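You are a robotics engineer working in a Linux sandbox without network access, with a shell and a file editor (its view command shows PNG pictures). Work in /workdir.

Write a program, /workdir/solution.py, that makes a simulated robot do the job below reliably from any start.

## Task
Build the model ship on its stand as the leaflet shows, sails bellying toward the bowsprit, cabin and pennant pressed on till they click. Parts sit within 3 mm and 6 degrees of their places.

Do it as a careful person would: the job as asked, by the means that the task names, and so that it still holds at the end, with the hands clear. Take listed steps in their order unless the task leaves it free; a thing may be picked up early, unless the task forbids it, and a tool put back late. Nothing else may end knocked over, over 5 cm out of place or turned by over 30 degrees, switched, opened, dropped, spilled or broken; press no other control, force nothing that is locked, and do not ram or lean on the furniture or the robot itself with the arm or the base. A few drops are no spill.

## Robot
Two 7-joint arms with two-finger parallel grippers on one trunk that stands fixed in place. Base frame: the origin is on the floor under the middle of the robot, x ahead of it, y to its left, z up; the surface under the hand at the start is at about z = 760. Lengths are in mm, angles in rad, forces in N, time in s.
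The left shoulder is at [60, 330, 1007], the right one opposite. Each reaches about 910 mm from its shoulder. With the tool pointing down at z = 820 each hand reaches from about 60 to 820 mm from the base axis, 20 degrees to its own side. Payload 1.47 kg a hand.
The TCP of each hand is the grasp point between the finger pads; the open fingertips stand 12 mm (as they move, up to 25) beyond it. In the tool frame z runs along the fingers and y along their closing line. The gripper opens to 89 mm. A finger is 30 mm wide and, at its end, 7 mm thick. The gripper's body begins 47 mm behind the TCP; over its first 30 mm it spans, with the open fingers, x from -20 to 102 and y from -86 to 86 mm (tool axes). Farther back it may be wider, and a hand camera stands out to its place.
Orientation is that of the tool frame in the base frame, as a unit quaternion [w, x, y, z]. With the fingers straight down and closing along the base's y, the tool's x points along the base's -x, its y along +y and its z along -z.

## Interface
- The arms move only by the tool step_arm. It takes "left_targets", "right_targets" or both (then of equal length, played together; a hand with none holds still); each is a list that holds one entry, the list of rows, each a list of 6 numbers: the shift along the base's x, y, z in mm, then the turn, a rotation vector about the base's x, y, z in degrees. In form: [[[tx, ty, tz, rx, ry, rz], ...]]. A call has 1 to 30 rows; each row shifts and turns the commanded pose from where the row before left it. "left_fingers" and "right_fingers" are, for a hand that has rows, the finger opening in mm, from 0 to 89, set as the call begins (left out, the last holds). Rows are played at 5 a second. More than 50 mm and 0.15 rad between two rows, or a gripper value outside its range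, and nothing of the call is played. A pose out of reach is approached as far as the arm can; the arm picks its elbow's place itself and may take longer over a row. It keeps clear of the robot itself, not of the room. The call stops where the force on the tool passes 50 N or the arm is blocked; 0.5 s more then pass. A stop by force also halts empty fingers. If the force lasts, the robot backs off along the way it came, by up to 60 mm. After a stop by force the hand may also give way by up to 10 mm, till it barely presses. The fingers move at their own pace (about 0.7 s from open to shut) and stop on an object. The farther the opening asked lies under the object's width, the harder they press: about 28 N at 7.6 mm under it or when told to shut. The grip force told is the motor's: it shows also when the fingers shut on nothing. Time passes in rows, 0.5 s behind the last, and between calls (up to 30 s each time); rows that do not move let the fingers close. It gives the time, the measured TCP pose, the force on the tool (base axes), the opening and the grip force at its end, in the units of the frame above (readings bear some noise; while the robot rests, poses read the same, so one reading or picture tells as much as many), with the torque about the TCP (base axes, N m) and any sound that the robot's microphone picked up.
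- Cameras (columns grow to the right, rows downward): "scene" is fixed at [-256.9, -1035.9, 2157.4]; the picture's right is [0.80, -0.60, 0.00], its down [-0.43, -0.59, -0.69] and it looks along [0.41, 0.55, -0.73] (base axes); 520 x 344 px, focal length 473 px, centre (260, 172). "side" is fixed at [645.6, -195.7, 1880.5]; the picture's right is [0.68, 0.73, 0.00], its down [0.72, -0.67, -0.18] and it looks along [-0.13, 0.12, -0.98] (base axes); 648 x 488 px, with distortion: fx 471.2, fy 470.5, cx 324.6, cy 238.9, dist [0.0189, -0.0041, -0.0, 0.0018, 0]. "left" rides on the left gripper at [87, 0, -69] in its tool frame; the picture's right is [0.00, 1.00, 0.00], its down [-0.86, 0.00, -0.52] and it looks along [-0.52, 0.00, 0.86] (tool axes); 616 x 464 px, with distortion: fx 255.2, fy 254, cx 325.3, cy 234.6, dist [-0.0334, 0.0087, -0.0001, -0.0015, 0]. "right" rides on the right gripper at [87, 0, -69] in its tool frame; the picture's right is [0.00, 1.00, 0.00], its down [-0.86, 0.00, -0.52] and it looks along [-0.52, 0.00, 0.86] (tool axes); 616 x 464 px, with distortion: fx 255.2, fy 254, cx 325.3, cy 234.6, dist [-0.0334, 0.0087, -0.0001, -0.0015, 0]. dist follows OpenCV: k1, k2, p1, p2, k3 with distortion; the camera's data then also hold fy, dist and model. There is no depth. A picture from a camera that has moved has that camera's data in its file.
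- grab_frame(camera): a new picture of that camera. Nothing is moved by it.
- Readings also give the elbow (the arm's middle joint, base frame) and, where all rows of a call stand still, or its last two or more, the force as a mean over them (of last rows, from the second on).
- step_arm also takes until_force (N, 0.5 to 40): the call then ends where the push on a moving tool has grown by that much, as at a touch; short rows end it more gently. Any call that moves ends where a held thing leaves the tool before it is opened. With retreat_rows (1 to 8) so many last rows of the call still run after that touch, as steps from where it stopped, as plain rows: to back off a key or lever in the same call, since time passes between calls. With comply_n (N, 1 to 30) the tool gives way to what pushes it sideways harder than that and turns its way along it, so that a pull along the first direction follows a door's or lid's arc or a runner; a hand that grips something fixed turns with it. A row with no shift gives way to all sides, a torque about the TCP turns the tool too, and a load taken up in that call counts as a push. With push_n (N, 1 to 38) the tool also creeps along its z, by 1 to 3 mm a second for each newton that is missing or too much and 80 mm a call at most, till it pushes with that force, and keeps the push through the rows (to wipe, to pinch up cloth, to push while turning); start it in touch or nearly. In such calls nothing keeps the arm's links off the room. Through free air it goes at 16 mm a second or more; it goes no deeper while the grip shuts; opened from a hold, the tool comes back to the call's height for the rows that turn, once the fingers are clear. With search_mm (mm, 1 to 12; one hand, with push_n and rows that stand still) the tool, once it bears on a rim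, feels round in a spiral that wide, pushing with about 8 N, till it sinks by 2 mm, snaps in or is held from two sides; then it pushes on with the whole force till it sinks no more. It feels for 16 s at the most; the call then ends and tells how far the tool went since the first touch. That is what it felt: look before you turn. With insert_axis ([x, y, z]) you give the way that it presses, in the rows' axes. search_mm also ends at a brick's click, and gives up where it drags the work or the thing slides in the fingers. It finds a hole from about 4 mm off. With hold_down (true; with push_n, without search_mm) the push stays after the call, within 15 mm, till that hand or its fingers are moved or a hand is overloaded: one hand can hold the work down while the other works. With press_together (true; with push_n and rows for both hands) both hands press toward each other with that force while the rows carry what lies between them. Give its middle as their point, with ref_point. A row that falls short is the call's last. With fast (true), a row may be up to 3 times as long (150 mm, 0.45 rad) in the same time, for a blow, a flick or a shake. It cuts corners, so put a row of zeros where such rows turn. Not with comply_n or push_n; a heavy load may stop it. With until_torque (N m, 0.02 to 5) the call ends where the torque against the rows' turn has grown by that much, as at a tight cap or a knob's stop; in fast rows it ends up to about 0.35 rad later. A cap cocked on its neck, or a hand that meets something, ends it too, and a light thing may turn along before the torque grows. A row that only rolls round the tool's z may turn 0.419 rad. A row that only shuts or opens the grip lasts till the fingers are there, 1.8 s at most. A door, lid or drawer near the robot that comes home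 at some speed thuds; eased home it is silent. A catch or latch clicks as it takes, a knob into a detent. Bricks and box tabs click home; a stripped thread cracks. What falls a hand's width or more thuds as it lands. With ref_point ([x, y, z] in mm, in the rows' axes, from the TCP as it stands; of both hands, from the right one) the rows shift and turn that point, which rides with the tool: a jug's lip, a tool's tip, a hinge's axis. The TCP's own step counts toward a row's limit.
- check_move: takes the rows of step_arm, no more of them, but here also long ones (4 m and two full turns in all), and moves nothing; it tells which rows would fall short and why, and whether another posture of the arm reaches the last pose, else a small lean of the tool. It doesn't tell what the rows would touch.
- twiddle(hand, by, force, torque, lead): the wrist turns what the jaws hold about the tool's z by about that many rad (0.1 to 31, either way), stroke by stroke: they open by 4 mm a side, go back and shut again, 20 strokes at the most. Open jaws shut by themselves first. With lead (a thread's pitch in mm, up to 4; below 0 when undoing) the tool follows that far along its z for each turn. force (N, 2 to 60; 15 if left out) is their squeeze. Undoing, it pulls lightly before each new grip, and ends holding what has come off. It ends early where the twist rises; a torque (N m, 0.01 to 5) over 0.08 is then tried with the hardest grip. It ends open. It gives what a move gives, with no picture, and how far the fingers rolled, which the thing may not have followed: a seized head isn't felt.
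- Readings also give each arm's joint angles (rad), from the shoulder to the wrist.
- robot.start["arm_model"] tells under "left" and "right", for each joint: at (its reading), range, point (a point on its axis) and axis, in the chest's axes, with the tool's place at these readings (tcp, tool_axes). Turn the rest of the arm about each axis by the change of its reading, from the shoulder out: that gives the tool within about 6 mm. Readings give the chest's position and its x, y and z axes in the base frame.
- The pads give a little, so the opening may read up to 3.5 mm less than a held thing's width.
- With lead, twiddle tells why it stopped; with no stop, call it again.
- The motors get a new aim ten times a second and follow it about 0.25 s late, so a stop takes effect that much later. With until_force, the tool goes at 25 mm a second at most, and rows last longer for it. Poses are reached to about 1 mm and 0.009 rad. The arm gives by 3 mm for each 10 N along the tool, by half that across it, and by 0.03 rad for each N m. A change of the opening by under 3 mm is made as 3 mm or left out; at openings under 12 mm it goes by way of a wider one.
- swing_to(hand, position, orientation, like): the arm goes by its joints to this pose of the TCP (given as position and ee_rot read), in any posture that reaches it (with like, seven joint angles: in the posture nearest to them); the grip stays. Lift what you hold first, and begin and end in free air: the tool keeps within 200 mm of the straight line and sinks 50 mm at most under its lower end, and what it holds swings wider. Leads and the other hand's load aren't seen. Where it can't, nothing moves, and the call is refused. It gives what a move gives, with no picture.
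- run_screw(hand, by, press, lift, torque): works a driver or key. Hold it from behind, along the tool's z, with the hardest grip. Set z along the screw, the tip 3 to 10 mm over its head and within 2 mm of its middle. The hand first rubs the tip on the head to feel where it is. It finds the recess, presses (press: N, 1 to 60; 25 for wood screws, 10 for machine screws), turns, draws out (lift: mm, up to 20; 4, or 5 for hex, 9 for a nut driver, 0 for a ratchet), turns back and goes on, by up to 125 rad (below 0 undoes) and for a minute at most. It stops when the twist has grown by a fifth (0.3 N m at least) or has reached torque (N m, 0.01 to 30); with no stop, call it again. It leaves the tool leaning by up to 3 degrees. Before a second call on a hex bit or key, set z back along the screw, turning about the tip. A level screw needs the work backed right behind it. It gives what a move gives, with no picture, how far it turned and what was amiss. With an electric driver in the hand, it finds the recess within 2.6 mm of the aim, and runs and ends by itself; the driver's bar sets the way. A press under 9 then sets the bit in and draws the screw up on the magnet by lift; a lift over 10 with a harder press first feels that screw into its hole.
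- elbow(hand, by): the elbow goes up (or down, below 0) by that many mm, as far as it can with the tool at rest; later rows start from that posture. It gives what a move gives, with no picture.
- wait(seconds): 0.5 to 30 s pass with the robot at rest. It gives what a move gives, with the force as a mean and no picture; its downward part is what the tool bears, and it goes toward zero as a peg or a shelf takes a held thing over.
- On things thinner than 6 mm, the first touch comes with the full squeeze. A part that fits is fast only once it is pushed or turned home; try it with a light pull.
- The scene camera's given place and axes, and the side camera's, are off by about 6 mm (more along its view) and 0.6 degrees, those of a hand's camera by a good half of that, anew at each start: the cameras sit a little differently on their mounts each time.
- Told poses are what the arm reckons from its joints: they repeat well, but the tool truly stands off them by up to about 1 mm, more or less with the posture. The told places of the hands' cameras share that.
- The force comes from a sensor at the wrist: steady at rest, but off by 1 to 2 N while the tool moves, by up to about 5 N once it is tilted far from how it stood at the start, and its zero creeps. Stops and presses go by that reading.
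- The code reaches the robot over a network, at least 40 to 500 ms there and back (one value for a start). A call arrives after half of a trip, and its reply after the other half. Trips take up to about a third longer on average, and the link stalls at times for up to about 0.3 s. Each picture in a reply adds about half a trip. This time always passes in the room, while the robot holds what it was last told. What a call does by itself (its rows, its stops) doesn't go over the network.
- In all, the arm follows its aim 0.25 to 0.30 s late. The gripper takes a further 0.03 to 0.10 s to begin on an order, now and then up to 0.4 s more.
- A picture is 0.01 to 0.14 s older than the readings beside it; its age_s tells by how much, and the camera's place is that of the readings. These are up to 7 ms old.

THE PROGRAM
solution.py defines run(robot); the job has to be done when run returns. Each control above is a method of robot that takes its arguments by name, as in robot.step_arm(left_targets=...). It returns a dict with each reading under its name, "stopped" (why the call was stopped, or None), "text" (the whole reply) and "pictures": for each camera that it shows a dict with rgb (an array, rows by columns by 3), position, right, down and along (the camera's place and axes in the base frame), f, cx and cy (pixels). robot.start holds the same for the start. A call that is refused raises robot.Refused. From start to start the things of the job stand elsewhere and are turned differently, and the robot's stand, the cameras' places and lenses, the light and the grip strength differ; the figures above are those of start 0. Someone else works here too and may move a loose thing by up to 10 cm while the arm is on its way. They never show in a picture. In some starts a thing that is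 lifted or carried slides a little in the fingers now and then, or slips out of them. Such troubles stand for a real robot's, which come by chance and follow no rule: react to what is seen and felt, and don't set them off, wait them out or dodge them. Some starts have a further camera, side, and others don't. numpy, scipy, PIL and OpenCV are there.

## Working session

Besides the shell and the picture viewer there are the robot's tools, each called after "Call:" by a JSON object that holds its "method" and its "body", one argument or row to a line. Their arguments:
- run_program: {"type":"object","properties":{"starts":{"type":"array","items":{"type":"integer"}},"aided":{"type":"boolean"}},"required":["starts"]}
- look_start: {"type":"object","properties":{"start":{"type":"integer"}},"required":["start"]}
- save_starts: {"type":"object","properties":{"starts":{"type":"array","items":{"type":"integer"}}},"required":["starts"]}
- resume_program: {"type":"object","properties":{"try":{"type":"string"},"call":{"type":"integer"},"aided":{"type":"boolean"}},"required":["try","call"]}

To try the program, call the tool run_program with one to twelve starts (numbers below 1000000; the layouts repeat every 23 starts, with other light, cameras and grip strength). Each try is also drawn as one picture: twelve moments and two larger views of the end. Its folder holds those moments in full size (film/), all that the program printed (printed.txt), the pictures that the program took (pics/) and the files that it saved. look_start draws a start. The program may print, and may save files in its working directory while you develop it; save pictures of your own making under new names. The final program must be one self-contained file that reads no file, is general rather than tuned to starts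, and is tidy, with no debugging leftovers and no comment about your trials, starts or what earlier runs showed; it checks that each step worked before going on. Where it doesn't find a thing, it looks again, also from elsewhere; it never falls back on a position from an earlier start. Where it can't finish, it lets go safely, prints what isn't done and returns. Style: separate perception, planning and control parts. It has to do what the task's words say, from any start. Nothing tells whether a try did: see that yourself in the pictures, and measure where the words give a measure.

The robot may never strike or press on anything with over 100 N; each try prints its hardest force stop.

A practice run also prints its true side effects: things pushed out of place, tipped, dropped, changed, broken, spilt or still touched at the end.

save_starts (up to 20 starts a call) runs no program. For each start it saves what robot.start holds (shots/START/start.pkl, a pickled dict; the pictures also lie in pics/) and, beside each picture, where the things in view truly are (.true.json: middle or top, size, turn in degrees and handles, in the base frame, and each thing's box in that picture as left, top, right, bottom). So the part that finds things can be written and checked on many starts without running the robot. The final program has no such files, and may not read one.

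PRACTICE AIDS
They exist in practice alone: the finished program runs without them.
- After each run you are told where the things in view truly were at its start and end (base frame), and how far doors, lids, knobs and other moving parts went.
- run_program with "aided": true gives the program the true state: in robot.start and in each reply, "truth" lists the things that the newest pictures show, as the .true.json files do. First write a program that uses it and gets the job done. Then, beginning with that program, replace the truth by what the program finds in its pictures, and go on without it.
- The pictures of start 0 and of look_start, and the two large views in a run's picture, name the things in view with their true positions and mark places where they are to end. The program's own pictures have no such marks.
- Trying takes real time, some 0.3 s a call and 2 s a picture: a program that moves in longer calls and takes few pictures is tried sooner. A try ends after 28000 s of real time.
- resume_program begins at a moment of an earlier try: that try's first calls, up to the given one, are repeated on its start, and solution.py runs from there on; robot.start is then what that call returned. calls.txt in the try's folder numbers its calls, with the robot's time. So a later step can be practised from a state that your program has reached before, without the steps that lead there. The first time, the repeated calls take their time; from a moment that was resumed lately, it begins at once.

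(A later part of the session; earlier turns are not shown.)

```bash
cd /workdir && cat src/d_planning.py
```

```text
# ======================================================================================
# Planning
# ======================================================================================

DOWN = turn(Y, 180)
SIDES = {"left": 1, "right": -1}
OTHER = {"left": "right", "right": "left"}
LEVERS = np.array([700, 700, 500, 500, 300, 400, 120])
BACK_OFF = 65.0
LIFT = 45.0
HOVER = 28.0
FREE_AIR = 24.0
MARGIN = 20.0


class Setback(Exception):
    """Something did not go as planned."""


class Refusal(Setback):
    """The robot refused a call, and nothing moved."""


class Arm:
    """An arm's kinematics, for many postures at once."""

    def __init__(self, start, hand):
        model = start["arm_model"][hand]
        chest = pose_of(np.transpose(start["chest axes"]), start["chest position"])
        self.zero = np.array(model["at"])
        self.low, self.high = np.transpose(model["range"]) + [[0.12], [-0.12]]
        self.low[3], self.high[3] = 0.55, 2.6
        self.points = carry(chest, model["point"])
        self.axes = unit(np.array(model["axis"]) @ chest[:3, :3].T)
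        self.tool = chest @ pose_of(np.transpose(model["tool_axes"]), model["tcp"])
        self.parked = self.postures(shift(400, SIDES[hand] * 560, 1120) @ DOWN)[0][0]

    def forward(self, joints):
        """The tool's poses, and the points and directions of the joints' axes."""
        angles = np.atleast_2d(joints) - self.zero
        link = np.tile(np.eye(4), (len(angles), 1, 1))
        points, axes = np.empty((2, len(angles), 7, 3))
        for index, (point, axis) in enumerate(zip(self.points, self.axes)):
            points[:, index], axes[:, index] = link[:, :3, :3] @ point + link[:, :3, 3], link[:, :3, :3] @ axis
            cross, angle = np.cross(np.eye(3), axis), angles[:, index, None, None]
            link[:, :3, :3] = link[:, :3, :3] @ (np.eye(3) + np.sin(angle) * cross + (1 - np.cos(angle)) * cross @ cross)
            link[:, :3, 3] = points[:, index] - link[:, :3, :3] @ point
        return link @ self.tool, points, axes

    def tool_at(self, joints):
        return self.forward(joints)[0][0]

    def strain(self, joints):
        """How awkward postures are, and how that changes with each joint."""
        weights = np.array([0.15, 0.05, 0.5, 0, 0.05, 0, 0])
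        over = np.maximum(joints - self.high + 0.45, 0) + np.minimum(joints - self.low - 0.45, 0)
        return (weights * joints ** 2 + 8 * over ** 2).sum(-1), weights * joints + 8 * over

    def solve(self, tools, joints, rounds=26, ease=0.2):
        """Postures near the given ones that put the tool at these poses, and whether they do."""
        tools, joints = np.reshape(tools, (-1, 4, 4)), np.array(joints, float, ndmin=2)
        for left in range(rounds, -1, -1):
            reached, points, axes = self.forward(joints)
            spin = Rotation.from_matrix(tools[:, :3, :3] @ reached[:, :3, :3].transpose(0, 2, 1)).as_rotvec()
            error = np.c_[(tools - reached)[:, :3, 3] / 300, spin]
            if not left:
                return joints, np.abs(error).max(1) < 0.003
            effect = np.concatenate([np.cross(axes, reached[:, None, :3, 3] - points) / 300, axes], 2)
            relief = -self.strain(joints)[1] * (ease if left > 6 else 0)
            system = effect.transpose(0, 2, 1) @ effect + np.eye(6) * (0.003 if left > 6 else 1e-4)
            missing = error - np.einsum("nj,njk->nk", relief, effect)
            step = relief + (effect @ np.linalg.solve(system, missing[..., None]))[..., 0]
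            joints = joints + step * np.minimum(1, 0.5 / (np.abs(step).max(1, keepdims=True) + 1e-9))
            if ease and left > 12:
                joints[:, 6] = (joints[:, 6] + np.pi) % (2 * np.pi) - np.pi
                joints[:, :6] = joints[:, :6].clip(self.low[:6], self.high[:6])
            else:
                joints = joints.clip(self.low, self.high)

    def postures(self, tools):
        """For each pose of the tool the easiest posture and its strain, which is endless out of reach."""
        tools = np.reshape(tools, (-1, 4, 4))
        wrists = carry(shift(*-self.points[0]), tools[:, :3, 3] - 200 * tools[:, :3, 2])
        seeds = np.tile([0, 0.3, 0, 1.5, 0, 1.2, 0], (3, len(tools), 1))
        seeds[..., 0] = np.arctan2(wrists[:, 1], wrists[:, 0]) * np.sign(self.axes[0, 2])
        seeds[..., 4] = np.array([0, -1.2, 1.2])[:, None]
        seeds, tools = seeds.reshape(-1, 7), np.tile(tools, (3, 1, 1))
        tool_axes = self.forward(seeds)[0][:, :3, :2]
        roll = np.einsum("nij,ni->jn", tool_axes, tools[:, :3, 0])
        seeds[:, 6] = np.arctan2(roll[1], roll[0]) * np.sign(self.axes[6] @ self.tool[:3, 2])
        joints, reached = self.solve(tools, seeds)
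        strains = np.where(reached, self.strain(joints)[0], np.inf).reshape(3, -1)
        return joints.reshape(3, -1, 7)[strains.argmin(0), np.arange(strains.shape[1])], strains.min(0)

    def follows(self, joints, tool):
        """Whether the arm gets from a posture to a nearby pose of the tool without a large change."""
        end, reached = self.solve(tool, joints, rounds=8, ease=0)
        return reached[0] and np.abs(end - joints).max() < 1.0

    def bones(self, joints):
        """The ends of the rods that stand for the arm's links."""
        return self.forward(joints)[1][0, [1, 2, 3, 4, 6]]


def gap(one, other, limit):
    """How far apart two bodies in the room are, as far as that is under the limit."""
    relative = inverse(one.pose) @ other.pose
    if np.linalg.norm(carry(relative, other.shape.centre) - one.shape.centre) > one.shape.radius + other.shape.radius + limit:
        return limit
    limit = one.shape.nearest(carry(relative, other.shape.wire), limit)
    return limit if limit <= 0 else other.shape.nearest(carry(inverse(relative), one.shape.wire), limit)


def clearance(bodies, obstacles, limit):
    for body, other in itertools.product(bodies, obstacles):
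        limit = gap(body, other, limit)
        if limit <= 0:
            break
    return limit


def backed(tool, distance):
    return tool @ shift(z=-distance)


def raised(pose, height):
    return shift(z=height) @ pose


@dataclass(eq=False)
class Grasp:
    """The tool's pose in a part's frame. A firm grasp suits putting the part on."""
    pose: np.ndarray
    width: float
    opening: float
    cost: float
    firm: bool

    def approach(self, part_pose, distances=(0, 20, 40, BACK_OFF)):
        """The open gripper on its way to the part."""
        return [Body(gripper(self.opening), backed(part_pose @ self.pose, distance)) for distance in distances]

    def suits(self, name):
        """Whether the gripper meets the part with its pads alone, and only where it is meant to."""
        part = Body(SOLIDS[name], np.eye(4))
        return (clearance(self.approach(part.pose, (0, 25)), [part], 2) > 0.8
                and gap(Body(gripper(self.width + 3), self.pose), part, 2) > 0.3)


@dataclass
class Pinch:
    """A place where a part can be gripped.

    The fingers close along a line through the point, and come from the way, pitched about that line
    by so many degrees at most. Their tips pass the point by depth. Where the part is round, both
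    directions may be spun about its upright axis. The point may be off the pads' middle by play.
    """
    point: tuple
    closing: np.ndarray
    way: np.ndarray
    width: float
    depth: float
    pitch: float
    cost: float = 0.0
    firm: bool = False
    spare: float = 14.0
    round: bool = False
    play: float = 11.0

    def grasp(self, spin, pitch, side, offset, depth, spare):
        """The grasp with the point off the pads' middle by offset, toward their leading corner."""
        closing, way = carry(turn(Z, spin), [self.closing, self.way])
        along = carry(turn(closing, pitch), way)
        axes = np.c_[np.cross(side * closing, along), side * closing, along]
        place = self.point + axes @ (offset * (-1 if axes[:, 0] @ way > 0 else 1), 0, depth - fingertip(self.width))
        cost = (self.cost + 0.06 * abs(offset) + 0.3 * (self.depth - depth) + 0.8 * min(abs(pitch) / 45, 1.5) ** 2
                + 3 * (1 - spare / self.spare))
        return Grasp(pose_of(axes, place), self.width, min(self.width + spare, OPEN), cost, self.firm and abs(pitch) <= 55)

    def usual_grasps(self):
        pitches = {sign * pitch for pitch in (0, 15, 30, 45, 60, 90, 120, 150, 180) for sign in (1, -1) if pitch <= self.pitch}
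        for spin, pitch, side in itertools.product(range(0, 180, 30) if self.round else (0,), sorted(pitches), (1, -1)):
            yield from (self.grasp(spin, pitch, side, offset, self.depth, self.spare) for offset in ((0, 8) if pitch else (0,)))

    def random_grasp(self, pose, random):
        """Any grasp here; on a round part that lies, the closing line is about level."""
        spin = random.uniform(0, 180) * self.round
        if self.round and lean(pose) > 40:
            spin = np.degrees(np.arctan2(pose[2, 1], pose[2, 0]) - np.arctan2(*self.closing[1::-1])) + random.normal(90, 3)
        return self.grasp(spin, random.uniform(-1, 1) * self.pitch, random.choice((1, -1)), random.uniform(-1, 1) * self.play,
                          random.uniform(0.55, 1) * self.depth, random.choice((self.spare, 6)))


def pinches_of(name):
    if name == "stand":
        yield Pinch((0, 0, 10), Y, -Z, 84, 6, 30, firm=True)
        yield Pinch((0, 0, 9), Z, Y, 18.6, 25, 180, 3)
    elif name == "hull":
        for x in (-10, -70, 50):
            yield Pinch((x, 0, 37), Y, -Z, 55, 16, 180, abs(x + 10) / 30, firm=x == -10, spare=18)
            yield Pinch((x + 30, 0, 22), Z, Y, 44.5, 8, 180, 2 + abs(x + 10) / 30, spare=24)
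    elif name == "cabin":
        for closing, width in ((Y, 44.7), (X, 47.1)):
            yield Pinch((0, 0, 21), closing, -Z, width, 13, 180, firm=True, spare=18)
            yield Pinch((0, 0, 4), closing, Z, width - 3, 5, 45, 2, spare=18)
        for way in (X, Y, -X, -Y):
            yield Pinch(13 * (Z - way), Z, way, 25.9, 5, 45, 2)
    elif name == "bowsprit":
        spar = unit(np.array([0.92, 0, 0.38]))
        yield Pinch((1, 0, 10), Y, -Z, 17.7, 6.5, 180, firm=True)
        yield Pinch((-4, 0, 8), Z, Y, 16.5, 5, 180, 2)
        yield Pinch((42, 0, 22.3), Y, -spar, 4.4, 5, 180, 3)
        yield Pinch((42, 0, 22.3), np.cross(spar, Y), -spar, 4.4, 5, 180, 3)
    elif name == "pennant":
        yield Pinch((0, 0, 7.5), Y, -Z, 14.8, 5.5, 180, firm=True, spare=12, round=True)
        yield Pinch((0, 0, 3), Y, Z, 14.8, 5, 45, 1, spare=12, round=True)
        for depth, pitch, cost in ((7, 180, 2.5), (2, 45, 3)):
            yield Pinch((0, 0, 30), Y, -Z, 3.2, depth, pitch, cost, firm=True, spare=12)
    else:
        for depth, pitch, cost in ((10, 15, 0), (7.5, 120, 0.2)):
            yield Pinch((0, 0, MAST_HEIGHTS[name] - 9), Y, -Z, 16, depth, pitch, cost, firm=True, spare=12, round=True)
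        # Fingers that come square to the shaft's foot would jam between collar and sail, so these come aslant.
        for way in [carry(turn(Z, BRACE + roll), X) for roll in range(-30, 31, 15)]:
            yield Pinch((0, 0, 32.4), np.cross(Z, way), unit(way + 0.6 * Z), 7.6, 0, 0, play=2)
        for closing in (X, Y):
            yield Pinch((0, 0, -10), closing, Z, 10.1, 8, 120, 2)
        yield Pinch((0, 0, 1.4), Y, Z, 24.1, 6, 120, 3, round=True)
        for yard, _, _ in SAILS[name][:2]:
            yield Pinch((0, 0, yard - 21), carry(turn(Z, BRACE), Y), carry(turn(Z, BRACE), X), 7.2, 3, 0, 3.5)


@lru_cache(maxsize=None)
def grasps_of(name):
    return [grasp for pinch in pinches_of(name) for grasp in pinch.usual_grasps() if grasp.suits(name)]


def layings_of(name):
    """The attitudes in which a part can be laid down, with their drawbacks."""
    if name in MAST_HOLES:
        return [(turn(Y, pitch) @ turn(Z, spin - BRACE), abs(pitch - 90) / 5 + spin / 90) for pitch in (90, 68) for spin in (0, 180)]
    tumbled = [face for face in FACES[1:] if np.ptp(carry(face, SHAPES[name].corners)[:, 2]) < 62]
    return [(UPRIGHT, 0)] + [(face, 3) for face in tumbled]


def goals_of(name, goal):
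    return [goal, goal @ turn(Z, 180)] if name == "cabin" else [goal]


def ship_up_to(name, berth):
    """The poses of the parts before this one on a ship at the berth, and this part's own."""
    poses = {"stand": berth}
    for other in ORDER[1:ORDER.index(name) + 1]:
        poses[other] = poses[BASES[other]] @ SEATS[other]
    return poses, poses.pop(name)


def pokes(point):
    """Poses of the shut gripper in which its lowest corner is just over a point."""
    tips = gripper(0).corners
    for spin, pitch, roll in itertools.product(range(0, 360, 45), (0, 15, 30, 45), (0, -20, 20)):
        attitude = turn(Z, spin) @ turn(Y, pitch) @ turn(X, roll) @ DOWN
        for tool in (attitude, attitude @ turn(Z, 180)) if pitch else (attitude,):
            corners = carry(tool, tips)
            touching = corners[corners[:, 2] < corners[:, 2].min() + 0.5].mean(0)
            yield Grasp(shift(*point + 2 * Z - touching) @ tool, 0, 0, pitch / 45 + abs(roll) / 20, False)


@dataclass
class Option:
    """A way for a hand to have a part that is at a given pose."""
    hand: str
    grasp: Grasp
    joints: np.ndarray
    cost: float


@dataclass
class Meeting:
    """A handover: the giver's tool pose and posture, and how the other hand takes the part."""
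    tool: np.ndarray
    joints: np.ndarray
    taking: Option


@dataclass
class Plan:
    """How to fetch a part: by which picking, and with which handover if it needs one."""
    cost: float = np.inf
    picking: Option = None
    meeting: Meeting = None


class Planner:
    """Chooses grasps, places and paths from what the scene holds and where the arms are."""

    def __init__(self, start, scene, rig):
        self.arms = {hand: Arm(start, hand) for hand in HANDS}
        self.scene, self.rig = scene, rig
        self.random, self.tried = np.random.default_rng(0), []

    # ---- clearances

    def obstacles(self, *but):
        return self.scene.fixtures + self.scene.resting(*but)

    def hand_bodies(self, hand, tool, *but):
        """A hand as it is now, with its load, at a pose of the tool."""
        loads = [Body(body.shape, tool @ body.pose) for body in self.scene.others(*but) if body.hand == hand]
        return [Body(gripper(self.rig.opening(hand)), tool)] + loads

    def links(self, hand, joints):
        bones = self.arms[hand].bones(joints)
        column = rod(bones[0] - 400 * Z, bones[0] + 70 * Z, 95)
        return Body(obstacle(column, *[rod(start, end, 55) for start, end in zip(bones, bones[1:])]), np.eye(4))

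    def surroundings(self, hand, *but):
        """All that a hand must keep clear of: the room, and the other arm with its load."""
        other = OTHER[hand]
        return self.obstacles(*but) + self.hand_bodies(other, self.rig.tool(other), *but) + [self.links(other, self.rig.joints(other))]

    def arm_clearance(self, hand, joints, obstacles, limit):
< truncated lines 324-412 >
...r len(routes) > 5:
                    break
        if not routes:
            raise Setback("there is no free path")
        return min(routes, key=lambda route: (np.abs(np.diff(route, axis=0)) @ LEVERS + 60).sum())[1:]

    def parking(self, hand):
        """A posture out of the other arm's way."""
        x = self.scene.front + 110 if self.scene.load(hand) else 400
        tools = [shift(x, SIDES[hand] * y, z) @ turn(Z, yaw) @ DOWN for yaw in (0, 180, 90, -90)
                 for y, z in ((480, 1060), (560, 1120))]
        joints, strains = self.arms[hand].postures(tools)
        costs = strains + 0.3 * np.abs(joints - self.rig.joints(hand)).sum(1)
        return joints[min(range(len(tools)), key=lambda i: (self.room_at(hand, joints[i], self.obstacles(), 30) < 30, costs[i]))]

    def vantage(self, hand, point, distance, taken):
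        """A posture from which a free hand's camera sees a point, from another side than the taken views."""
        seat, obstacles = self.rig.cameras[hand].seat, self.surroundings(hand)
        tilt = np.degrees(np.arcsin(seat[2, 2]))
        stands = box(np.arange(0, 360, 30) + self.random.uniform(0, 30), (45, 60, 75), (1, 1.3, 1.7))
        tools = np.array([shift(*point) @ turn(Z, yaw) @ turn(Y, slope - tilt - 8) @ DOWN
                          @ shift(*-carry(seat @ turn(X, 8), farther * distance * Z)) for yaw, slope, farther in stands])
        joints, costs = self.arms[hand].postures(tools)
        eyes = tools[:, :3] @ seat[:, 3]
        costs += 0.1 * np.abs(joints - self.rig.joints(hand)).sum(1) + self.random.uniform(0, 0.3, len(costs)) + 8 * stands[:, 2]
        for view in taken:
            costs += 8 * np.maximum(unit(eyes - point) @ unit(view.eye()[:3, 3] - point) - 0.7, 0) / 0.3
        for index in np.argsort(costs)[:np.isfinite(costs).sum()]:
            if self.room_at(hand, joints[index], obstacles, 25) >= 25:
                return joints[index]
        return None

    # ---- grasps

    @staticmethod
    def from_above(pose, grasps):
        """The grasps that come down on a part at this pose, and stay over the table."""
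        tools = [pose @ grasp.pose for grasp in grasps]
        return [grasp for grasp, tool in zip(grasps, tools)
                if tool[2, 2] < -0.3 and carry(tool, gripper(grasp.opening).corners)[:, 2].min() > TABLE + 1]

    def options(self, pose, grasps, obstacles, height, hands=HANDS):
        """The ways to have a part at a pose, and to take it from there or set it there from a height."""
        grasps = self.from_above(pose, grasps)
        if not grasps:
            return []
        tools = np.array([pose @ grasp.pose for grasp in grasps])
        rooms, found = {}, []
        for hand in hands:
            arm, parked = self.arms[hand], self.links(OTHER[hand], self.arms[OTHER[hand]].parked)
            joints, strains = arm.postures(tools)
            for other_tools in (backed(tools, BACK_OFF), raised(tools, height)):
                others, reached = arm.solve(other_tools, joints, rounds=8, ease=0)
                strains = np.where(reached, np.maximum(strains, arm.strain(others)[0]), np.inf)
            for index in np.flatnonzero(strains < 4):
                grasp, tool = grasps[index], tools[index]
                if index not in rooms:
                    shut = [Body(gripper(grasp.width + 2), raised(tool, up)) for up in np.linspace(0, height, 4)]
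                    rooms[index] = clearance(grasp.approach(pose) + shut, obstacles, 10)
                if (rooms[index] > 0.8 and clearance(grasp.approach(pose, (0, BACK_OFF)), [parked], MARGIN) >= MARGIN
                        and self.arm_clearance(hand, joints[index], obstacles + [parked], MARGIN) >= MARGIN):
                    tried = sum(close(tool, other, 15, 25) for other in self.tried)
                    cost = grasp.cost + strains[index] + 2 * (1 + tool[2, 2]) + 0.15 * (10 - rooms[index]) + 4 * tried
                    found.append(Option(hand, grasp, joints[index], cost))
        return sorted(found, key=lambda option: option.cost)

    def mountings(self, name, goal, grasps, hands=HANDS):
        return self.options(goal, [grasp for grasp in grasps if grasp.firm], self.obstacles(name), DEPTHS[name] + HOVER, hands)

    def pickings(self, name, tries=0):
        """The ways to pick a part up with its usual grasps, and with so many random ones."""
        pose, pinches = self.scene.parts[name].pose, list(pinches_of(name))
        extra = self.from_above(pose, [pinches[index % len(pinches)].random_grasp(pose, self.random) for index in range(tries)])
        return self.options(pose, grasps_of(name) + [grasp for grasp in extra if grasp.suits(name)], self.obstacles(name), LIFT)

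    def pokings(self, hand, name, point):
        """The ways for a hand to press on a point of a part, well clear of the other arm."""
        pose, obstacles = self.scene.parts[name].pose, self.surroundings(hand)
        options = self.options(pose, list(pokes(np.array(point))), obstacles, 30, [hand])
        return sorted(options, key=lambda option: option.cost - 0.1 * clearance(option.grasp.approach(pose), obstacles[-3:], 30))

    def fetching(self, name, goal, efforts=(0, 3000, 15000)):
        """The best plan to bring a resting part to its goal. The worse the plans, the more grasps are tried."""
        plans = [Plan()]
        for tries in efforts:
            pickings = self.pickings(name, tries)
            plans += [Plan(picking.cost + mounting.cost, picking) for end in goals_of(name, goal)
                      for mounting in self.mountings(name, end, dict.fromkeys(picking.grasp for picking in pickings))
                      for picking in pickings if picking.grasp is mounting.grasp and picking.hand == mounting.hand]
            if not any(plan.cost < 5 for plan in plans):
                plans.append(self.handover(name, goal, pickings))
            if any(plan.cost < (13 if tries else 7) for plan in plans):
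                break
        return min(plans, key=lambda plan: plan.cost)

    def handover(self, name, goal, holdings):
        """The plan with the best of the holdings from which the other hand can take the part to its goal."""
        mountings = self.mountings(name, goal, grasps_of(name))
        pairs = [(holding, mounting) for holding in holdings for mounting in mountings
                 if holding.hand != mounting.hand and holding.grasp.pose[:3, 2] @ mounting.grasp.pose[:3, 2] < 0.6]
        roomy = []
        for holding, mounting in sorted(pairs, key=lambda pair: pair[0].cost + pair[1].cost)[:3000]:
            giver, taker = ([Body(gripper(grasp.width), grasp.pose), *grasp.approach(np.eye(4))]
                            for grasp in (holding.grasp, mounting.grasp))
            if (room := clearance(giver[1:], taker[:1], clearance(giver[:1], taker, 8))) > 3:
                roomy.append((holding.cost + mounting.cost + 3 + 0.5 * (8 - room), holding, mounting))
            if len(roomy) > 60:
                break
        for cost, holding, mounting in sorted(roomy, key=lambda way: way[0])[:9]:
            if meeting := self.meeting(name, holding, mounting, goal):
                return Plan(cost, holding, meeting)
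        return Plan()

    def meeting(self, name, giving, taking, goal):
        """Where two hands can both have a part, low over the table."""
        ways = [option.grasp.pose[:3, 2] for option in (giving, taking)]
        toward = unit(ways[0] - ways[1]) * -SIDES[giving.hand]
        up = unit(-ways[0] - ways[1] + 0.01 * giving.grasp.pose[:3, 0])
        up = unit(up - (up @ toward) * toward)
        level = pose_of(np.array([np.cross(toward, up), toward, up])) @ shift(*-SHAPES[name].centre)
        random, front = self.random, self.scene.front
        middle = self.scene.centre
        poses = np.array([shift(*random.uniform((front + 70, middle - 330, 850), (self.scene.back - 60, middle + 330, 990)))
                          @ turn(Z, random.normal() * 25) @ turn(Y, random.uniform(-50, 10)) @ turn(X, random.normal() * 15) @ level
                          for _ in range(400)])
        (giver_joints, giver_strains), (taker_joints, taker_strains) = (
            self.arms[option.hand].postures(poses @ option.grasp.pose) for option in (giving, taking))
        middles = poses[:, :3] @ np.r_[SHAPES[name].centre, 1]
        over_ship = np.linalg.norm((middles - self.scene.parts["stand"].pose[:3, 3])[:, :2] / (150, 260), axis=1) < 1
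        near_edge = np.maximum(front + 130 - middles[:, 0], 0) / 40
        ends = self.arms[giving.hand].tool_at(giving.joints), goal
        travel = sum(np.linalg.norm((middles - end[:3, 3])[:, :2], axis=1) for end in ends)
        costs = giver_strains + taker_strains + (middles[:, 2] - TABLE) / 60 + near_edge + 3 * over_ship + travel / 250
        obstacles = self.obstacles(name)
        for index in np.argsort(costs)[:min(80, np.isfinite(costs).sum())]:
            pose = poses[index]
            hands = [option.grasp.approach(pose, (0, 1.3 * BACK_OFF)) for option in (giving, taking)]
            if (clearance(hands[0] + hands[1] + [Body(SHAPES[name], pose)], obstacles, 30) >= 30
                    and self.arm_clearance(giving.hand, giver_joints[index], obstacles + hands[1], 30) >= 30
                    and self.arm_clearance(taking.hand, taker_joints[index],
                                           obstacles + hands[0] + [self.links(giving.hand, giver_joints[index])], 30) >= 30
                    and self.arms[giving.hand].follows(giver_joints[index], hands[0][1].pose)
                    and self.arms[taking.hand].follows(taker_joints[index], hands[1][1].pose)):
                return Meeting(pose @ giving.grasp.pose, giver_joints[index], replace(taking, joints=taker_joints[index]))
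        return None

    # ---- places

    def covers(self, name):
        """The loose parts that lie on a part."""
        part = self.scene.parts[name]

        def caught(lower, upper):
            return -sum(gap(Body(lower.shape, raised(lower.pose, height)), upper, 2) for height in (10, 16, 24, 34, LIFT))

        return [other for other in self.scene.loose(name)
                if caught(part, self.scene.parts[other]) > max(caught(self.scene.parts[other], part), -8)]

    def intruders(self, berth):
        """The loose parts that lie in the room that the ship needs."""
        return [name for name in self.scene.loose("stand") if gap(Body(SHIP_ROOM, berth), self.scene.parts[name], 3) < 3]

    def cornered(self, berth):
        """The loose parts that the growing ship would keep the hands from."""
        def effort(name, tries):
            return min([option.cost for option in self.pickings(name, tries)], default=np.inf)

        found = []
        for name in self.scene.loose("stand"):
            with self.scene.supposing(ship_up_to(name, berth)[0]):
                later = effort(name, 0)
                later = effort(name, 3000) if later > 6 else later
            if later > 6 and effort(name, 3000) < later - 3:
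                found.append(name)
        return found

    def berth(self):
        """A pose for the stand between the boards, where both arms reach the ship and parts lie clear of it."""
        poses = np.array([shift(x, y, TABLE) @ turn(Z, -90) for x in self.scene.front + np.arange(60, 180, 20)
                          for y in self.scene.centre + np.arange(-60, 61, 10)])
        tops = [raised(poses, 310) @ turn(Z, yaw) @ turn(X, pitch) @ DOWN for yaw, pitch in ((0, 15), (180, -15))]
        strains = [np.minimum(*(self.arms[hand].postures(top)[1] for top in tops)).clip(0, 4) for hand in HANDS]
        fits = np.array([clearance([Body(SHAPES["stand"], pose)], self.scene.fixtures[1:], 8) for pose in poses])
        room = np.array([clearance([Body(SHIP_ROOM, pose)], self.scene.resting("stand"), 50) for pose in poses])
        return poses[np.argmin(strains[0] + 0.5 * strains[1] + 0.04 * (50 - room) + 20 * (room < 5) + 20 * (8 - fits))]

    def laybys(self, name, held, berth):
        """The easiest ways for a hand to lay a part down as it has it: their costs, options and poses."""
        shape, scene, random, ways = SHAPES[name], self.scene, self.random, []
        room = Body(SHIP_ROOM, berth)
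        obstacles = scene.fixtures[3:] + scene.resting(name) + [room] * (name != "stand")
        region = (scene.front + 5, scene.centre - 550), (scene.back, scene.centre + 520)
        for attitude, drawback in layings_of(name):
            if not self.from_above(raised(attitude, 2 * TABLE), [held.grasp]):
                continue
            tips = carry(attitude @ held.grasp.pose, gripper(held.grasp.opening).corners)[:, 2].min()
            drop = np.clip(carry(attitude, shape.corners)[:, 2].min() - tips + 1.5, 0, 6)
            poses = np.array([shift(*random.uniform(*region)) @ turn(Z, random.uniform(-180, 180)) @ attitude for _ in range(600)])
            points = shape.corners @ poses[:, :3, :3].transpose(0, 2, 1) + poses[:, None, :3, 3]
            grounds = scene.ground(points)
            poses[:, 2, 3] += grounds.max(1) - points[..., 2].min(1) + drop
            strains = self.arms[held.hand].postures(poses @ held.grasp.pose)[1]
            rims = np.ptp(np.hstack([scene.ground(points + offset) for offset in box(15, 15, (0,))]), axis=1) + np.ptp(grounds, axis=1)
            costs = drawback + drop / 2 + rims / 4.5 - np.minimum(points[..., 0].min(1) - scene.front, 50) / 25
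            for index in np.flatnonzero((strains < 2) & within(points, region).all(1))[:50]:
                body = Body(shape, poses[index])
                if (near := clearance([body], obstacles, 40)) > 5:
                    cost = costs[index] - near / 20 - clearance([body], obstacles[-1:], 100) / 50
                    ways += [(cost + option.cost, option, body.pose)
                             for option in self.options(body.pose, [held.grasp], self.obstacles(name), HOVER, [held.hand])]
        return sorted(ways, key=lambda way: way[0])[:6]

    def layby(self, name, held, berth):
        """How and where to lay a part down, so that it can be fetched from there when it is due."""
        before, goal = ship_up_to(name, berth)

        def total(way):
            with self.scene.supposing({**before, name: way[2]}):
                return way[0] + min(self.fetching(name, goal, [0]).cost, 50)

        ways = self.laybys(name, held, berth)
        if not ways:
            raise Setback(f"there is no spot for the {name}")
        return min(ways, key=total)[1:]

    def relay(self, name, berth):
        """A picking after which a part can be laid down elsewhere."""
        for tries in (3000, 15000):
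            for picking in self.pickings(name, tries)[:8]:
                if self.laybys(name, picking, berth):
                    return picking
        raise Setback(f"there is no way to move the {name}")


SHIP_ROOM = obstacle(box(100, 42, (0, 20)), box(18, 72, (0, 60)), box((-125, 150), 45, (30, 300)))
```

```bash
cd /workdir && sed -n 322,414p src/d_planning.py; cat src/e_control.py
```

```text
    def arm_clearance(self, hand, joints, obstacles, limit):
        bones = self.arms[hand].bones(joints)
        spots = np.linspace(bones[:-1], bones[1:], 7).reshape(-1, 3)
        return min(body.shape.nearest(carry(inverse(body.pose), spots), limit + 55) for body in obstacles) - 55

    def room_at(self, hand, joints, obstacles, limit):
        """How much room a hand, its load and its arm have in a posture. The load is kept back from the table's edge."""
        bodies = self.hand_bodies(hand, self.arms[hand].tool_at(joints))
        for load in bodies[1:]:
            limit = min(limit, max(carry(load.pose, load.shape.centre)[0] - self.scene.front - 15, 5))
        return clearance(bodies, obstacles, self.arm_clearance(hand, joints, obstacles, limit))

    def can_slide(self, hand, tool, margin):
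        """Whether a hand can go straight to a nearby pose, with a margin or no less room than it has."""
        start, obstacles = self.rig.tool(hand), self.surroundings(hand)
        rooms = [clearance(self.hand_bodies(hand, blend(start, tool, share)), obstacles, margin)
                 for share in np.linspace(0, 1, 6)]
        return min(rooms) >= min(margin, rooms[0] - 0.5) and self.arms[hand].follows(self.rig.joints(hand), tool)

    # ---- paths

    def way_out(self, hand, joints):
        """A posture in free air from which the tool can go straight to where it is in this posture."""
        arm, obstacles = self.arms[hand], self.surroundings(hand)
        tool, room = arm.tool_at(joints), self.room_at(hand, joints, obstacles, FREE_AIR)
        if room >= FREE_AIR:
            return joints
        ways = [Z, -tool[:3, 2]] + [unit(carry(turn(Z, angle), X) + rise * Z) for rise in (1, 0.1) for angle in range(0, 360, 30)]
        best = (room, joints)
        for way in ways:
            posture, least = joints, room
            for distance in range(10, 140, 10):
                (posture,), (reached,) = arm.solve(shift(*way * distance) @ tool, posture, rounds=3, ease=0)
                ahead = self.room_at(hand, posture, obstacles, FREE_AIR)
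                least = min(least, ahead)
                if not reached or least < min(room - 1, 10):
                    break
                merit = ahead + (least - room) - distance / 50 + 10 * (ahead >= FREE_AIR)
                best = max(best, (merit, posture), key=lambda pair: pair[0])
                if ahead >= FREE_AIR:
                    break
        return best[1]

    def waypoints(self, hand, start, goal):
        """Random postures about the way between two postures, ever farther from it."""
        arm, random = self.arms[hand], self.random
        for spread in (1, 1.5, 2, 2, 3, 3, 3, 4, 4, 4):
            seeds = start + (goal - start) * random.uniform(-0.3, 1.3, (50, 1)).clip(0, 1)
            tools = arm.forward(seeds)[0]
            tools[:, :3, 3] += random.uniform((-45, -45, -5), (45, 45, 80), (len(seeds), 3)) * spread
            tools[:, :3, :3] = Rotation.from_rotvec(random.normal(size=(len(seeds), 3)) * 0.12 * spread).as_matrix() @ tools[:, :3, :3]
            yield from arm.solve(tools, seeds, rounds=12, ease=0)[0]

    def path(self, hand, goal):
        """Postures to pass on the way to a posture, such that the joints can go straight between them."""
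        start, obstacles = self.rig.joints(hand), self.surroundings(hand)
        ends = [(end, self.room_at(hand, end, obstacles, MARGIN)) for end in (start, goal)]
        if ends[1][1] <= 0:
            raise Setback("there is no room for the hand where it should go")

        def progress(one, other):
            """The share of the straight way between two postures that is free."""
            length, along, free = np.abs(other - one) @ LEVERS + 1, 0.0, 0.0
            while free < length:
                joints = one + (other - one) * along / length
                room = self.room_at(hand, joints, obstacles, 70)
                if room < min([MARGIN] + [least - 2 + 0.06 * np.abs(joints - end) @ LEVERS for end, least in ends]):
                    break
                free, along = along, min(along + max(room, 12), length)
            return free / length

        def grow(tree, target):
            """Extends a tree of routes toward a posture; gives the new route and whether it gets there."""
            route = min(tree, key=lambda route: np.linalg.norm((route[-1] - target) * LEVERS))
            share = progress(route[-1], target)
            if share > 0.1:
                tree.append(route := route + [route[-1] + (target - route[-1]) * (1 if share == 1 else 0.8 * share)])
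            return route, share == 1

        trees, routes = ([[start]], [[goal]]), []
        for index, waypoint in enumerate(itertools.chain([goal], self.waypoints(hand, start, goal))):
            one, _ = grow(trees[index % 2], waypoint)
            other, met = grow(trees[1 - index % 2], one[-1])
            if met:
                route, short = (one + other[-2::-1])[::-1 if index % 2 else 1], [0]
                while short[-1] < len(route) - 1:
                    short.append(next(far for far in range(len(route) - 1, short[-1], -1)
                                      if far == short[-1] + 1 or progress(route[short[-1]], route[far]) == 1))
                routes.append(np.array(route)[short])
                if len(short) == 2 or len(routes) > 5:
                    break
        if not routes:


# ======================================================================================
# Control
# ======================================================================================

STILL = np.zeros(6)


class Rig:
    """The robot's controls, its latest readings, and the poses that its hands were last told."""

    def __init__(self, robot):
        self.robot, self.readings = robot, dict(robot.start)
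        self.cameras = {hand: Camera(hand, robot.start["pictures"][hand], self.tool(hand)) for hand in HANDS}
        self.aims = {hand: self.tool(hand) for hand in HANDS}
        self.clicks = 0

    def call(self, control, **arguments):
        try:
            reply = getattr(self.robot, control)(**arguments)
        except self.robot.Refused as refusal:
            raise Refusal(f"{control} was refused: {refusal}") from None
        self.readings.update(reply)
        self.clicks += any(sound in str(reply.get("heard")) for sound in ("snap", "click"))
        return reply

    def tool(self, hand):
        axes = Rotation.from_quat(np.roll(self.readings[f"{hand}_ee_rot"], -1)).as_matrix()
        return pose_of(axes, self.readings[f"{hand}_position"])

    def joints(self, hand):
        return np.array(self.readings[f"{hand}_joint angles"])

    def opening(self, hand):
        return self.readings[f"{hand}_gripper_width"]

    def force(self, hand):
        return np.array(self.readings[f"{hand}_force"])

    def view(self, hand):
        """A picture, taken once the arm has come to rest."""
        self.call("wait", seconds=0.5)
        rgb = self.call("grab_frame", camera=hand)["pictures"][hand]["rgb"]
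        return View(self.cameras[hand], rgb, {h: self.tool(h) for h in HANDS}, {h: self.opening(h) for h in HANDS})

    def step(self, hand, step, count=1, **options):
        """Plays rows that each make this step (mm and rad); tells why it was stopped, if it was."""
        rows = [np.r_[step[:3], np.degrees(step[3:])].tolist()] * count
        stopped = self.call("step_arm", **{f"{hand}_targets": [rows]}, **options)["stopped"]
        aim = self.aims[hand]
        if stopped and "until_force" in options and "as was asked" in stopped:
            count = (self.tool(hand) - aim)[:3, 3] @ step[:3] / (step[:3] @ step[:3])
        elif stopped or "push_n" in options:
            aim, count = self.tool(hand), 0
        self.aims[hand] = motion(step * count, aim[:3, 3]) @ aim
        return stopped

    def fingers(self, hand, opening):
        self.step(hand, STILL, **{f"{hand}_fingers": float(opening)})

    def swing(self, hand, tool, joints):
        orientation = np.roll(Rotation.from_matrix(tool[:3, :3]).as_quat(), 1)
        stopped = self.call("swing_to", hand=hand, position=tool[:3, 3].tolist(), orientation=orientation.tolist(),
                            like=joints.tolist())["stopped"]
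        self.aims[hand] = self.tool(hand) if stopped else tool
        if stopped:
            raise Setback(stopped)

    def line(self, hand, tool, pace, **options):
        """Goes straight to a pose at so many mm a row; tells why it was stopped, if it was."""
        step = step_between(self.aims[hand], tool)
        count = int(max(np.linalg.norm(step[:3]) / pace, np.linalg.norm(step[3:]) / min(0.1, pace / 100))) + 1
        for done in range(0, count, 30):
            stopped = self.step(hand, step / count, min(30, count - done), **options)
            if stopped:
                return stopped
        return None

    def slide(self, hand, tool, pace=20.0, near=0.1):
        """Goes straight to a pose through free air, unless it is that near already."""
        if close(self.aims[hand], tool, near, near / 3):
            return
        for _ in range(2):
            stopped = self.line(hand, tool, pace)
            if stopped:
                raise Setback(stopped)
            if close(self.tool(hand), tool, 3.5, 1.5):
                return
            self.aims[hand] = self.tool(hand)
        raise Setback("the arm fell short")

    def touch(self, hand, tool, force, pace=1.5):
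        """Goes slowly toward a pose till it meets something; tells how far it stayed short."""
        stopped = self.line(hand, tool, pace, until_force=float(force))
        if stopped and "as was asked" not in stopped:
            raise Setback(stopped)
        return gap_between(self.tool(hand), tool)[0]

    def press(self, hand, force, lowest, free, stride=1.5):
        """Presses straight down till there is a click or this force, or the tool sinks to the lowest height.

        free is the force that the hand reads when it touches nothing. The arm would also push
        sideways as it bends, so it is steered to where that push is nil.
        """
        clicks = self.clicks
        for _ in range(int(force / stride) + 4):
            push = self.force(hand) - free
            if self.clicks > clicks or push[2] > force or self.tool(hand)[2, 3] < lowest:
                break
            stopped = self.step(hand, np.r_[np.clip(0.15 * push[:2], -1, 1), -stride, 0, 0, 0] / 2, 2)
            if stopped:
                raise Setback(stopped)
        return self.clicks > clicks
```

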